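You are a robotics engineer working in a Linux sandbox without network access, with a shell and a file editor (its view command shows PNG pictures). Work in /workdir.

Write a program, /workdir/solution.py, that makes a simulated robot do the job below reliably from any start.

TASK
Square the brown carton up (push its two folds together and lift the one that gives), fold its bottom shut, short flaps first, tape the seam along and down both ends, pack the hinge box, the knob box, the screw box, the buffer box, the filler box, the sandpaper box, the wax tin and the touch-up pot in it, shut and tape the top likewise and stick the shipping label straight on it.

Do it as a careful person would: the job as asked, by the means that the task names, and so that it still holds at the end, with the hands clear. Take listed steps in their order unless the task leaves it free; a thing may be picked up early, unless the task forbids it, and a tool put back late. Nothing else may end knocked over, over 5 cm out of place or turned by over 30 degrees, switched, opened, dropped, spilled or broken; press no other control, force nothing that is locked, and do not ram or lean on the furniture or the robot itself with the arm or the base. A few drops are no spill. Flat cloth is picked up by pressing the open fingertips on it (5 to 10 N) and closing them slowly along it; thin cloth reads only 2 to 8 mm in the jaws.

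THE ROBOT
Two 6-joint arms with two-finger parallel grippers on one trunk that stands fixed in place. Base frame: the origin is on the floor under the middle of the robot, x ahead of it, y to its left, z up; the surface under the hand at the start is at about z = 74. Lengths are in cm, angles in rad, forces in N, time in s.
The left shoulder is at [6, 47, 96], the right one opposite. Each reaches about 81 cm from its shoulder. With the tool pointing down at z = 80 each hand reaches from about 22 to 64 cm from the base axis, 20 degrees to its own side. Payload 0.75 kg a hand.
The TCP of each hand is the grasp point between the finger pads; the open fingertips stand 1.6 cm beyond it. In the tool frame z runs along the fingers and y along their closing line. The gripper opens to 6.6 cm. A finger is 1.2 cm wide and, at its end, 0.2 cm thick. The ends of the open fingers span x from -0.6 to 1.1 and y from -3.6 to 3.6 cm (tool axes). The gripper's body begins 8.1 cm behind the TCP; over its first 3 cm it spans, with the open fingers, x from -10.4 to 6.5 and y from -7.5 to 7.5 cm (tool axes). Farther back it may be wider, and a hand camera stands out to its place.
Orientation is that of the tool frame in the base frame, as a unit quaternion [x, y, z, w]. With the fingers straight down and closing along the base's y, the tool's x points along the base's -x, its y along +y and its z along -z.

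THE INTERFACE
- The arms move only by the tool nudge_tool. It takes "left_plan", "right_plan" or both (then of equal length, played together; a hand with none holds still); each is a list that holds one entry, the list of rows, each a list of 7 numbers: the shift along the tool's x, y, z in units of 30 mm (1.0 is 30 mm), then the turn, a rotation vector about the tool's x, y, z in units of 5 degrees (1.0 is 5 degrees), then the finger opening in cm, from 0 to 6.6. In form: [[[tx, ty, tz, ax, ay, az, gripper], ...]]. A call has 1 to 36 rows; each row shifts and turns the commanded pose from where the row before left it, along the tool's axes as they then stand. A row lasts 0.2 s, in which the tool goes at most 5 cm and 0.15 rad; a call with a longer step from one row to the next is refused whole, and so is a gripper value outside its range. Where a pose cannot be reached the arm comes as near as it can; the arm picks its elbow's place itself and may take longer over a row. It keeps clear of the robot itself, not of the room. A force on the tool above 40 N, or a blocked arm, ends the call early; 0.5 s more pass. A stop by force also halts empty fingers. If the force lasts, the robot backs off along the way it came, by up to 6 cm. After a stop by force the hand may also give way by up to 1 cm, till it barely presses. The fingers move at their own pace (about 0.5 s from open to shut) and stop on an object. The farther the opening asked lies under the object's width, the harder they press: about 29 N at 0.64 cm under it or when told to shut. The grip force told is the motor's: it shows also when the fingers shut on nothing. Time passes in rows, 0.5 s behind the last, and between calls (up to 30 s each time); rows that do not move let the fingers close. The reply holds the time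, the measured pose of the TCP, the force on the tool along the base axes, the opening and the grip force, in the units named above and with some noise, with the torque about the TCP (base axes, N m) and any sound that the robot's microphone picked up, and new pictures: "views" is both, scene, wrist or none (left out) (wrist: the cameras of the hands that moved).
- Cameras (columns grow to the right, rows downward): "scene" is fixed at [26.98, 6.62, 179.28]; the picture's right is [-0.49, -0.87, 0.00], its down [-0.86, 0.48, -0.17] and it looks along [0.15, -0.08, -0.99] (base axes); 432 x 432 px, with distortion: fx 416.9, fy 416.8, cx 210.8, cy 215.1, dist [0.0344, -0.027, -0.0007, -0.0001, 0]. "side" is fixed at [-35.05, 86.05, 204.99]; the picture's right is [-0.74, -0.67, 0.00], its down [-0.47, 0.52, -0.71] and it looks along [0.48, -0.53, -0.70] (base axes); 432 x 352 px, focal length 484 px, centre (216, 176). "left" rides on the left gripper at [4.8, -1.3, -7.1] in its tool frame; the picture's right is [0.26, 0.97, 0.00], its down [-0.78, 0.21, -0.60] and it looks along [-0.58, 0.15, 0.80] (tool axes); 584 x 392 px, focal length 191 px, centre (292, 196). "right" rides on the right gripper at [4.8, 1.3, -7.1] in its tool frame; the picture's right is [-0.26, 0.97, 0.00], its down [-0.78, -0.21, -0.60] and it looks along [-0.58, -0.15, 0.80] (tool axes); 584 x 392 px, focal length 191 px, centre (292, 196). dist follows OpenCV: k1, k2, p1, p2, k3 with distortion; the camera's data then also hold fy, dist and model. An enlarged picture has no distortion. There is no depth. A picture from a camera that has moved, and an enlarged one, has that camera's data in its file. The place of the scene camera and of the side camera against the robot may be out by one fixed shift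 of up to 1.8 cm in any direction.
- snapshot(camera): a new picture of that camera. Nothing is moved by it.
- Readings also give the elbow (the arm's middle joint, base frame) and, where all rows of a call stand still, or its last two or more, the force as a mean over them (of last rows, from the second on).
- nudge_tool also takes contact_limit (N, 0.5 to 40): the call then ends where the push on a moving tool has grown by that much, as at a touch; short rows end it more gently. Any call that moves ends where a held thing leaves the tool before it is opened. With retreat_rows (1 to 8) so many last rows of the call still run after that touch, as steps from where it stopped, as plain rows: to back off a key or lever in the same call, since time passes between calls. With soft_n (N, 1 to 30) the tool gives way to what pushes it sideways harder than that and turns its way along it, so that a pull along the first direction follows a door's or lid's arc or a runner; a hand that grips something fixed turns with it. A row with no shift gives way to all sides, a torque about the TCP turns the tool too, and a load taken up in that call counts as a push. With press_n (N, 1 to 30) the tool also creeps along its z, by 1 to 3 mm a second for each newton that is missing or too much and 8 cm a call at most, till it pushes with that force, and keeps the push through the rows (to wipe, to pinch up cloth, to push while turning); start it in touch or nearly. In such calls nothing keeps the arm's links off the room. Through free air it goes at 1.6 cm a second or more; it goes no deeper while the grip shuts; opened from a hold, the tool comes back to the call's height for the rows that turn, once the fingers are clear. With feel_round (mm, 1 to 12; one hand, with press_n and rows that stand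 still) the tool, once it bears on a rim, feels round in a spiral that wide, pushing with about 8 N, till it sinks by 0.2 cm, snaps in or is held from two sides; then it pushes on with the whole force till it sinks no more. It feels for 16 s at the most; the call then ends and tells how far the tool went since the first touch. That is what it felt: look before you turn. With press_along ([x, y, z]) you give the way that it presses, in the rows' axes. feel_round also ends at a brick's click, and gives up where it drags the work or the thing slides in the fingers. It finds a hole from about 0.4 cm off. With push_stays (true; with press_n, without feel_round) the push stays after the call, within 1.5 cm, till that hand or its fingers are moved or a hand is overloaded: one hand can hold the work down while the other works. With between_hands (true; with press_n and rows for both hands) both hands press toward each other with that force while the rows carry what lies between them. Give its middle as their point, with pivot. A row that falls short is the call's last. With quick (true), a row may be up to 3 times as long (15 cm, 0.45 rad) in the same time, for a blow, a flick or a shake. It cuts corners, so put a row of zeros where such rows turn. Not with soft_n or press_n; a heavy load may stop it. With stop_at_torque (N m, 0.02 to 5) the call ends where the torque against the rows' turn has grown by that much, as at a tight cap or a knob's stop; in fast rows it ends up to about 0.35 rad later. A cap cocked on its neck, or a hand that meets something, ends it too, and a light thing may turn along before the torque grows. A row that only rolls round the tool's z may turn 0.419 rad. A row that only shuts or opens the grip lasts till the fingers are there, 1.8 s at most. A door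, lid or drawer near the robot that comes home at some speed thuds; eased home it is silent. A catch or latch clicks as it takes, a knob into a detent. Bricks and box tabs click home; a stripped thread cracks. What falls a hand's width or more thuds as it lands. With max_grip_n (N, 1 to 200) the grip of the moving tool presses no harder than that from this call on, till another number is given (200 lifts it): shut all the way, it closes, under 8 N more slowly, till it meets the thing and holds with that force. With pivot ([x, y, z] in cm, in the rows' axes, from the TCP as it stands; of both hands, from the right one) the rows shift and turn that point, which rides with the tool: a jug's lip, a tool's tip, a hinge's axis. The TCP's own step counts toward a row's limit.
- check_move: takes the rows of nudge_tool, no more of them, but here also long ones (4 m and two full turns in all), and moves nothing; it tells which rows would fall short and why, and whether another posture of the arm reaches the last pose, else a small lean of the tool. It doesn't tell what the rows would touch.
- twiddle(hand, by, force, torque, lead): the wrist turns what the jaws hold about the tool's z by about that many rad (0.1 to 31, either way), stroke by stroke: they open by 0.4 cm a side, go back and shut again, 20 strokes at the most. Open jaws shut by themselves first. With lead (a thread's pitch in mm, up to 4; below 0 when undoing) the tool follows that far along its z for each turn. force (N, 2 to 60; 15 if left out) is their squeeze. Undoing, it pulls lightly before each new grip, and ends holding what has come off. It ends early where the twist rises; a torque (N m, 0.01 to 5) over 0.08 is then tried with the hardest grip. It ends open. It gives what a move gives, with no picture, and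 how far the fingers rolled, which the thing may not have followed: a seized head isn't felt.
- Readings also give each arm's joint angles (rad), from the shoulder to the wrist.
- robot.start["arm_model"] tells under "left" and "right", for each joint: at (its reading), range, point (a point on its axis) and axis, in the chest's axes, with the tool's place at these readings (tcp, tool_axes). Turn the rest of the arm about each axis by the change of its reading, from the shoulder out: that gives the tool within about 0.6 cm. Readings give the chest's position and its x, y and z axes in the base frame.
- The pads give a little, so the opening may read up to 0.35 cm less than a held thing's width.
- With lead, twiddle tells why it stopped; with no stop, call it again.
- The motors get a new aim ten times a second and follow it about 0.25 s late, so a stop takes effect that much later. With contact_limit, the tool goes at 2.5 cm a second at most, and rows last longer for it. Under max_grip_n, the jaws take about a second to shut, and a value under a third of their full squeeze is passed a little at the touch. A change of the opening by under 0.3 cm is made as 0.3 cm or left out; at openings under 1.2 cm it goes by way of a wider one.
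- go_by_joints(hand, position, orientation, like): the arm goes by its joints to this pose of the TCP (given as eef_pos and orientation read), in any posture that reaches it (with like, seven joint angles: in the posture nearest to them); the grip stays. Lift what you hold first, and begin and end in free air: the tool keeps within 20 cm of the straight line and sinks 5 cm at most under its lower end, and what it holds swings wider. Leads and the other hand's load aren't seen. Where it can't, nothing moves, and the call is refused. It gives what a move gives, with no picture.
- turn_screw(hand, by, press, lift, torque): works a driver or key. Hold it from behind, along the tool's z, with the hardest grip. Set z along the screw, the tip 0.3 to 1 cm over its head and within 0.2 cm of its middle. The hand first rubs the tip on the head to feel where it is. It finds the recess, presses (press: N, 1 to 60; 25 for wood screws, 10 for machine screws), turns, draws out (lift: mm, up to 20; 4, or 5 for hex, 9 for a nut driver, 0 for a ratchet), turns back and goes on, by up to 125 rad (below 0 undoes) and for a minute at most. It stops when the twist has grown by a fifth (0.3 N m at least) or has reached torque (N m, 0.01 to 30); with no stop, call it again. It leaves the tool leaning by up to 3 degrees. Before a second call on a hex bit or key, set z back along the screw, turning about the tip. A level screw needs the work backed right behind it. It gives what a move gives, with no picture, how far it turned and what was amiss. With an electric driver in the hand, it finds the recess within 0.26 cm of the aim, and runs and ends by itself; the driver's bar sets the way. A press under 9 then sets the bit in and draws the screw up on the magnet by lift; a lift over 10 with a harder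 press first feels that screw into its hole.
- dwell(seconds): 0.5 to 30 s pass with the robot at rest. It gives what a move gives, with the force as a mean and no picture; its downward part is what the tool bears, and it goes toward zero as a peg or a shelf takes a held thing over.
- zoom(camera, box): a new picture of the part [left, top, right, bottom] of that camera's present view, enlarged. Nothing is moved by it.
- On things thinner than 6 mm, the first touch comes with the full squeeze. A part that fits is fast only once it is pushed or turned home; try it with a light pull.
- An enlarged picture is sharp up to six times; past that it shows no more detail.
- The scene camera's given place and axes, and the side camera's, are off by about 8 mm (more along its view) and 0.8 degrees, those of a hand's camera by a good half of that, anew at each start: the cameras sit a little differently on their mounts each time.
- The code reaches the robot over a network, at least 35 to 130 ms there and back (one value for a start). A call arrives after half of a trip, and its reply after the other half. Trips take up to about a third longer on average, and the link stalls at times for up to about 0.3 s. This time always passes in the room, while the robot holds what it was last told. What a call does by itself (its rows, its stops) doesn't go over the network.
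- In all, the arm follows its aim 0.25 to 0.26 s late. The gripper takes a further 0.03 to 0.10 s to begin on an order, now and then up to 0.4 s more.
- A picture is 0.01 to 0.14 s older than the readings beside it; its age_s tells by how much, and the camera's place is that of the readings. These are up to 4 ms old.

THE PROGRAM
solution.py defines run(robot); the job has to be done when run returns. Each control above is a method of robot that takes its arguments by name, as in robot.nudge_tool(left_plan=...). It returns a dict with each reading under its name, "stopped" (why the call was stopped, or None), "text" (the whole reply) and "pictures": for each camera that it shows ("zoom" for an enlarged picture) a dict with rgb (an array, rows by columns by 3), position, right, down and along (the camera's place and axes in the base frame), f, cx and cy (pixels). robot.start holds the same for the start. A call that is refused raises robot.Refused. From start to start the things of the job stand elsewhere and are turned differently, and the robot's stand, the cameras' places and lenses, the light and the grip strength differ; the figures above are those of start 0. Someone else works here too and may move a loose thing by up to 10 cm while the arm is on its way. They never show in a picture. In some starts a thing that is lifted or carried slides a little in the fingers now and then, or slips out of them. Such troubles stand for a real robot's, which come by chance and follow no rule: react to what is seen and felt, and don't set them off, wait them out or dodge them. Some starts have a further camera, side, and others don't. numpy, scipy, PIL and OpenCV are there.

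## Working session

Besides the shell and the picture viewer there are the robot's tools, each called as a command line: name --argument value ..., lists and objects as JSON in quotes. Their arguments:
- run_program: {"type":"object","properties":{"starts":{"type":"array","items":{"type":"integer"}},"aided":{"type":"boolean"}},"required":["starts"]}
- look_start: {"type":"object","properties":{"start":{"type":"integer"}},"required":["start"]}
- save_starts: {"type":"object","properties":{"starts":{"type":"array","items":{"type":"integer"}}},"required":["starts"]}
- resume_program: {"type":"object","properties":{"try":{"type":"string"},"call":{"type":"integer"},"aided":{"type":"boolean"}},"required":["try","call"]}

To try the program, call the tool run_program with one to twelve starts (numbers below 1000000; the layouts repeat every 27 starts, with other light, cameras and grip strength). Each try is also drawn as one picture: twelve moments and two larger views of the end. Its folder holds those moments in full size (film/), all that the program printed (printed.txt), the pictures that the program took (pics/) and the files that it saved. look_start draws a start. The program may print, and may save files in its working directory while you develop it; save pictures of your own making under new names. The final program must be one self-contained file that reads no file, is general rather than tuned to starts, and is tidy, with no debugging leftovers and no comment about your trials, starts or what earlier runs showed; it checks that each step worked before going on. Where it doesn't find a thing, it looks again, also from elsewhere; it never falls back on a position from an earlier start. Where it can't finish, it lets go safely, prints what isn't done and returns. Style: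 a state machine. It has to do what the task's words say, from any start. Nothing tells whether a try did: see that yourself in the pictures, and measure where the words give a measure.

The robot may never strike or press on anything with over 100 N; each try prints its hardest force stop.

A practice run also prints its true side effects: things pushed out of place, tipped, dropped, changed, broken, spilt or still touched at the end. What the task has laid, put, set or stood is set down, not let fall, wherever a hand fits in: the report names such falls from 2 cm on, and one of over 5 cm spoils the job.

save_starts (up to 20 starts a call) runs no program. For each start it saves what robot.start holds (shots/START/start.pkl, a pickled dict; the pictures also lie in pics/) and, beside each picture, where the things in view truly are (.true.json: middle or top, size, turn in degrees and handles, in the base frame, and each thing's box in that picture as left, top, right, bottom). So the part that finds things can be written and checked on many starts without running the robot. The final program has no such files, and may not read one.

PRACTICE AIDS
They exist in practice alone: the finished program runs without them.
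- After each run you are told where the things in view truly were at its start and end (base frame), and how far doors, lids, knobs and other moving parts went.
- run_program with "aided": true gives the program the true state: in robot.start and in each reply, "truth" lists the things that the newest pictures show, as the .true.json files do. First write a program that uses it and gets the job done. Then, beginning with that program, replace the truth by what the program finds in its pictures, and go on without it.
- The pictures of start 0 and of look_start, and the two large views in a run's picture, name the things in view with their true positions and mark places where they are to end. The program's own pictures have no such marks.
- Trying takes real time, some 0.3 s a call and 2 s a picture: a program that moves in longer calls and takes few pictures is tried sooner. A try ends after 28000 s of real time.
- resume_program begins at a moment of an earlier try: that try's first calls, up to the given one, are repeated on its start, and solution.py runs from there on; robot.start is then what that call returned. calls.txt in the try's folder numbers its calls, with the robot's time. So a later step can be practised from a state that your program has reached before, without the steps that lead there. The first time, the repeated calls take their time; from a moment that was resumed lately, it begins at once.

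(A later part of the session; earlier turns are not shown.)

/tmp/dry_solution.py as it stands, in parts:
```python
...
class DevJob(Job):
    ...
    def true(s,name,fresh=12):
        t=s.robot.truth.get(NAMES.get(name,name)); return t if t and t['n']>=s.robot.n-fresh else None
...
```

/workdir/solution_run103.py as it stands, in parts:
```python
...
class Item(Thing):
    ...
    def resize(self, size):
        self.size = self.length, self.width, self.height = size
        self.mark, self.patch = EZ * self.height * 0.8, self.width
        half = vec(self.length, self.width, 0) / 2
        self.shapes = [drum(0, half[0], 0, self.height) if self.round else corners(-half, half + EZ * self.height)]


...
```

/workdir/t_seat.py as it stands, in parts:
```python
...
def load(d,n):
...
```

View /workdir/ends103.png

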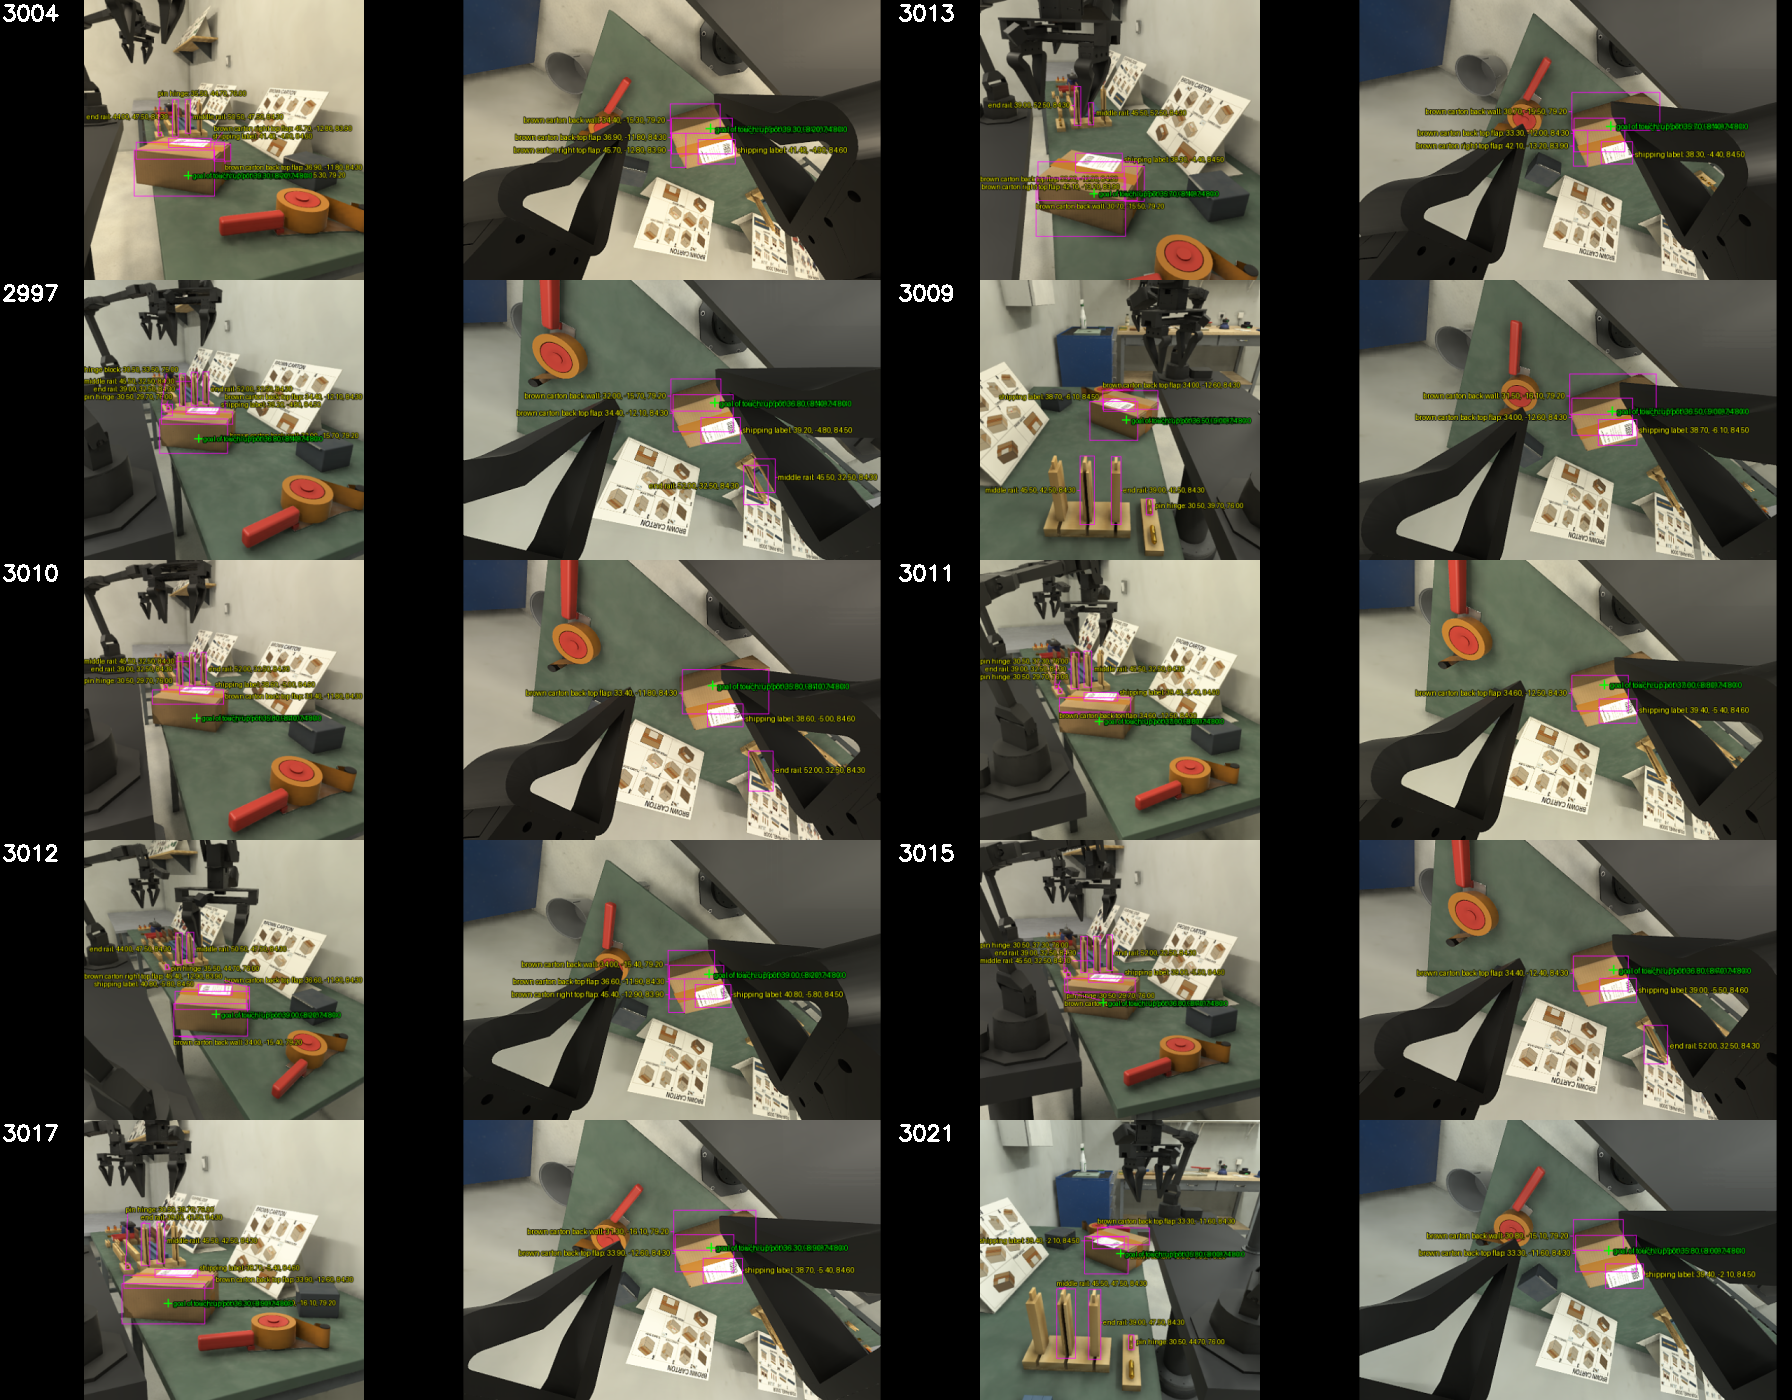

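```bash
cd /workdir; grep -n -i "^LABEL\|label.*vec(\|^HALF\|^WIDTH\|^LENGTH\|^CARTON" solution.py | head -8; python - <<'E'
import glob, json, cv2, numpy as np, re, os
f=glob.glob('shots/*/pics/*scene*.true.json') or glob.glob('shots/*/*scene*.true.json') or glob.glob('**/*.true.json',recursive=True)
d=json.load(open(f[0])); d=d if isinstance(d,list) else d.get('things',d)
for t in d:
    s=json.dumps(t)
    if 'label' in s or 'inside' in s or '"brown carton"' in s: print(s[:260])
for s,t in ((2997,731),(3012,746),(3015,776),(3021,1000)):
    L=[l for l in open(f'runs/103_start{s}/calls.txt')]
    print(s, L[0].strip()[:100], L[1].strip()[:100], len(L), len(glob.glob(f'runs/103_start{s}/pics/*.png')))
    print([os.path.basename(p) for p in sorted(glob.glob(f'runs/103_start{s}/pics/*.png'))][-75:])
E
```

```text
401:LABEL_LONG, LABEL_WIDE, FEEDER_HIGH = 5.7, 3.8, 7.5
962:CARTON_LOOK = look_of([CARD], maybe=[ORANGE, YELLOW])
1551:LABEL_OVER = (15, 12, 1.2)
1552:LABEL_WAY = [(15, 6, 1.2), (15, 4.3, 1.2), (17, 3, 0.55), (21, 1.5, 0.1), (25, 0.5, 0)]
1553:LABEL_OFF = [(25, 1.1, -2), (27, 2.5, -3.5), (38, 7, -3.5)]
2561:        laid, target = Label(), self.carton.top @ vec(3, 0, 0)
{"name": "brown carton", "centre": [36.4, -2.0, 74.2], "size": [24.0, 10.1, 0.4], "yaw": -87.0, "tilt": 0, "foot_top_z": [74.0, 74.3]}
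{"name": "brown carton inside", "top": [31.9, -2.3, 82.8], "size": [22.8, 15.8], "yaw": -87.0}
{"name": "shipping label", "centre": [68.3, -30.4, 81.5], "size": [7.6, 11.4, 0.0], "yaw": -102.0, "tilt": 0, "foot_top_z": [81.4, 81.6], "box": [308, 249, 381, 267]}
2997 1 1.6 s nudge_tool 2 4.5 s nudge_tool 570 161
['308_left.png', '312_left.png', '323_left.png', '326_left.png', '336_left.png', '338_left.png', '349_left.png', '351_left.png', '365_left.png', '368_left.png', '382_left.png', '386_left.png', '401_left.png', '407_right.png', '421_right.png', '423_left.png', '425_left.png', '427_right.png', '429_right.png', '442_left.png', '444_left.png', '446_right.png', '448_right.png', '457_left.png', '459_left.png', '461_right.png', '463_right.png', '467_right.png', '476_right.png', '482_right.png', '484_right.png', '486_right.png', '488_right.png', '493_right.png', '495_right.png', '497_right.png', '499_right.png', '501_right.png', '503_right.png', '505_right.png', '507_right.png', '509_right.png', '511_right.png', '515_right.png', '517_right.png', '519_right.png', '521_right.png', '523_right.png', '525_right.png', '527_right.png', '529_right.png', '531_right.png', '533_right.png', '535_right.png', '537_right.png', '539_right.png', '542_right.png', '544_right.png', '546_right.png', '548_right.png', '550_right.png', '554_right.png', '556_right.png', '558_right.png', '560_right.png', '562_right.png', '575_right.png', '577_left.png', '579_left.png', '581_right.png', '583_right.png', '586_right.png', '597_right.png', '608_left.png', '623_left.png']
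3012 1 2.5 s nudge_tool 2 5.4 s nudge_tool 580 164
['302_left.png', '316_left.png', '321_left.png', '334_left.png', '339_left.png', '352_left.png', '355_left.png', '369_left.png', '371_left.png', '384_left.png', '386_left.png', '399_left.png', '401_left.png', '414_left.png', '416_left.png', '419_left.png', '421_left.png', '434_left.png', '436_left.png', '438_left.png', '440_right.png', '442_right.png', '455_left.png', '457_left.png', '459_right.png', '461_right.png', '470_left.png', '472_left.png', '474_right.png', '476_right.png', '479_right.png', '489_right.png', '495_right.png', '497_right.png', '499_right.png', '501_right.png', '505_right.png', '507_right.png', '510_right.png', '512_right.png', '514_right.png', '516_right.png', '518_right.png', '520_right.png', '522_right.png', '524_right.png', '528_right.png', '530_right.png', '532_right.png', '534_right.png', '536_right.png', '538_right.png', '540_right.png', '542_right.png', '544_right.png', '546_right.png', '548_right.png', '550_right.png', '552_right.png', '554_right.png', '558_right.png', '561_right.png', '563_right.png', '565_right.png', '567_right.png', '569_right.png', '583_right.png', '585_left.png', '587_left.png', '590_right.png', '592_right.png', '595_right.png', '607_right.png', '617_left.png', '633_left.png']
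3015 1 1.7 s nudge_tool 2 4.5 s nudge_tool 605 164
['323_left.png', '338_left.png', '341_left.png', '354_left.png', '358_left.png', '371_left.png', '375_right.png', '391_right.png', '393_left.png', '395_left.png', '397_right.png', '399_right.png', '406_left.png', '420_left.png', '423_left.png', '434_left.png', '439_left.png', '451_left.png', '455_left.png', '468_left.png', '470_left.png', '472_left.png', '474_right.png', '476_right.png', '489_left.png', '492_left.png', '494_right.png', '496_right.png', '504_left.png', '506_left.png', '508_right.png', '510_right.png', '514_right.png', '523_right.png', '529_right.png', '531_right.png', '534_right.png', '536_right.png', '540_right.png', '542_right.png', '544_right.png', '546_right.png', '548_right.png', '550_right.png', '552_right.png', '554_right.png', '556_right.png', '558_right.png', '562_right.png', '564_right.png', '566_right.png', '568_right.png', '570_right.png', '572_right.png', '574_right.png', '576_right.png', '578_right.png', '580_right.png', '582_right.png', '584_right.png', '586_right.png', '588_right.png', '593_right.png', '595_right.png', '597_right.png', '599_right.png', '611_right.png', '613_left.png', '615_left.png', '617_right.png', '620_right.png', '623_right.png', '634_right.png', '644_left.png', '659_left.png']
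3021 1 1.8 s nudge_tool 2 4.6 s nudge_tool 582 165
['313_left.png', '315_left.png', '317_right.png', '319_right.png', '323_left.png', '335_left.png', '340_left.png', '350_left.png', '356_right.png', '368_right.png', '372_left.png', '386_left.png', '388_left.png', '403_left.png', '406_left.png', '421_left.png', '426_left.png', '440_left.png', '442_left.png', '444_left.png', '447_right.png', '449_right.png', '462_left.png', '464_left.png', '466_right.png', '468_right.png', '477_left.png', '479_left.png', '481_right.png', '483_right.png', '485_right.png', '495_right.png', '502_right.png', '504_right.png', '506_right.png', '508_right.png', '512_right.png', '514_right.png', '516_right.png', '518_right.png', '520_right.png', '522_right.png', '524_right.png', '526_right.png', '528_right.png', '530_right.png', '532_right.png', '534_right.png', '538_right.png', '540_right.png', '542_right.png', '544_right.png', '546_right.png', '549_right.png', '551_right.png', '553_right.png', '555_right.png', '557_right.png', '559_right.png', '561_right.png', '563_right.png', '565_right.png', '569_right.png', '571_right.png', '573_right.png', '575_right.png', '587_right.png', '589_left.png', '591_left.png', '593_right.png', '595_right.png', '598_right.png', '610_right.png', '621_left.png', '635_left.png']
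```

View /workdir/runs/103_start3021/pics/635_left.png

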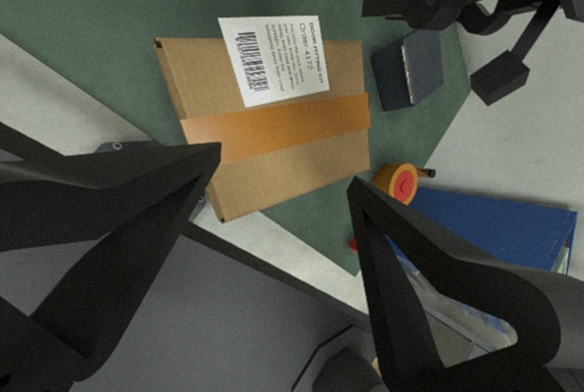

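```bash
cd /workdir; python - <<'E'
import cv2, numpy as np
P=[('2997',['423_left','425_left']),('3012',['436_left','438_left']),('3015',['470_left','472_left'])]
rows=[]
for s,ps in P:
    r=[]
    for p in ps:
        im=cv2.imread(f'runs/103_start{s}/pics/{p}.png'); im=cv2.resize(im,None,fx=1.3,fy=1.3); cv2.putText(im,s+' '+p,(4,22),0,0.7,(255,255,255),2); r.append(im)
    rows.append(np.hstack(r))
cv2.imwrite('inside103.png',np.vstack(rows))
D={3004:((39.3,-8.2,-36),(41.4,-4.9,-123)),3013:((35.7,-8.4,-36),(38.3,-4.4,-124)),2997:((36.8,-8.4,-34),(39.2,-4.8,-122)),3009:((36.5,-9,-35),(38.7,-6.1,-124)),3010:((35.8,-8.1,-36),(38.6,-5,-124)),3011:((37,-8.8,-36),(39.4,-5.4,-123)),3012:((39,-8.2,-36),(40.8,-5.8,-124)),3015:((36.8,-8.7,-36),(39,-5.5,-124)),3017:((36.3,-8.9,-36),(38.7,-5.4,-124)),3021:((35.8,-8,-36),(39.4,-2.1,-123))}
for s,(c,l) in D.items():
    a=np.radians(c[2]+90); off=(l[0]-c[0])*np.cos(a)+(l[1]-c[1])*np.sin(a)
    print(s,'across',round(off,1),'margin to edge',round(8.5-3.8-off,1),'off square',l[2]+90-c[2])
E
```

```text
3004 across 3.9 margin to edge 0.8 off square 3
3013 across 4.8 margin to edge -0.1 off square 2
2997 across 4.3 margin to edge 0.4 off square 2
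3009 across 3.6 margin to edge 1.1 off square 1
3010 across 4.2 margin to edge 0.5 off square 2
3011 across 4.2 margin to edge 0.5 off square 3
3012 across 3.0 margin to edge 1.7 off square 2
3015 across 3.9 margin to edge 0.8 off square 2
3017 across 4.2 margin to edge 0.5 off square 2
3021 across 6.9 margin to edge -2.2 off square 3
```

View /workdir/inside103.png

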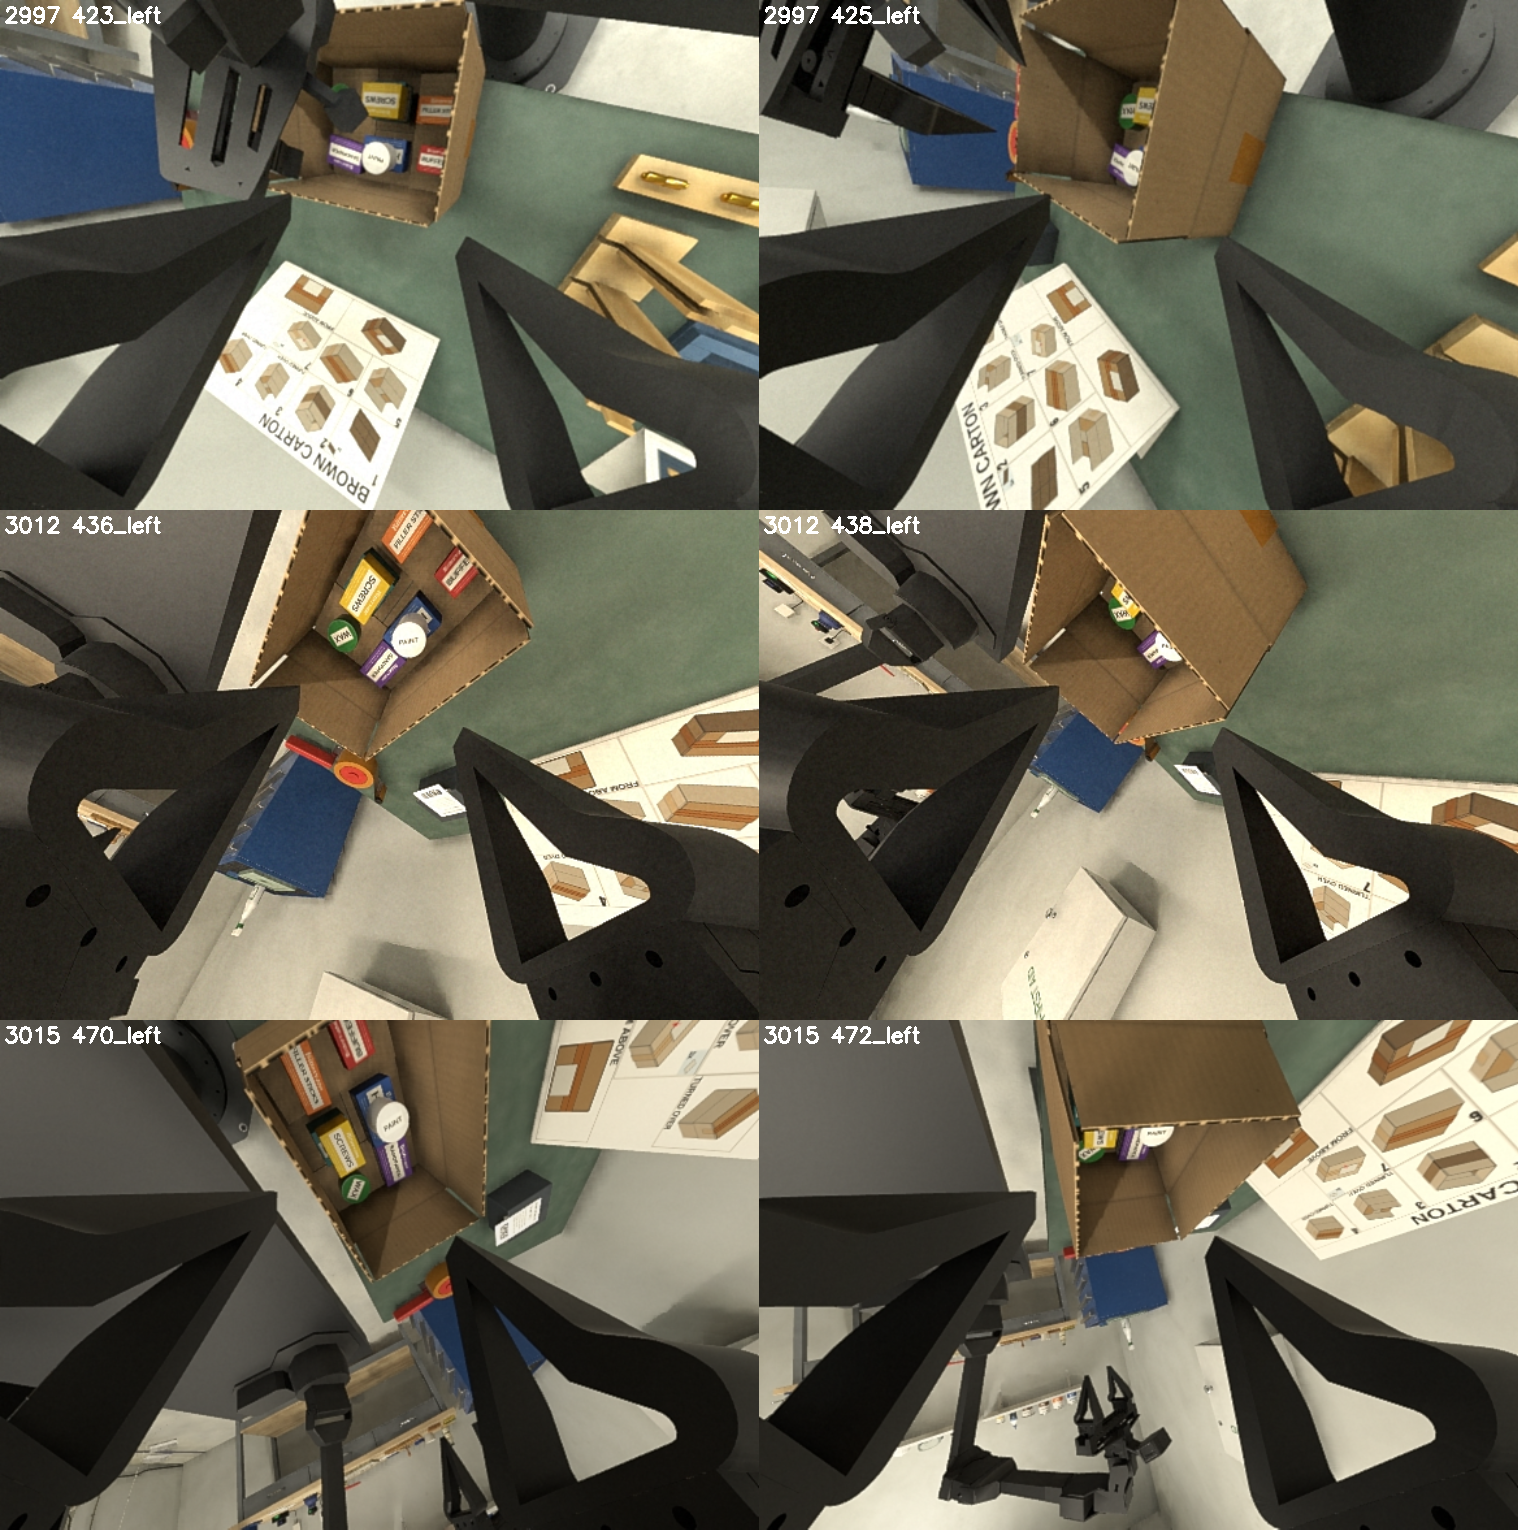

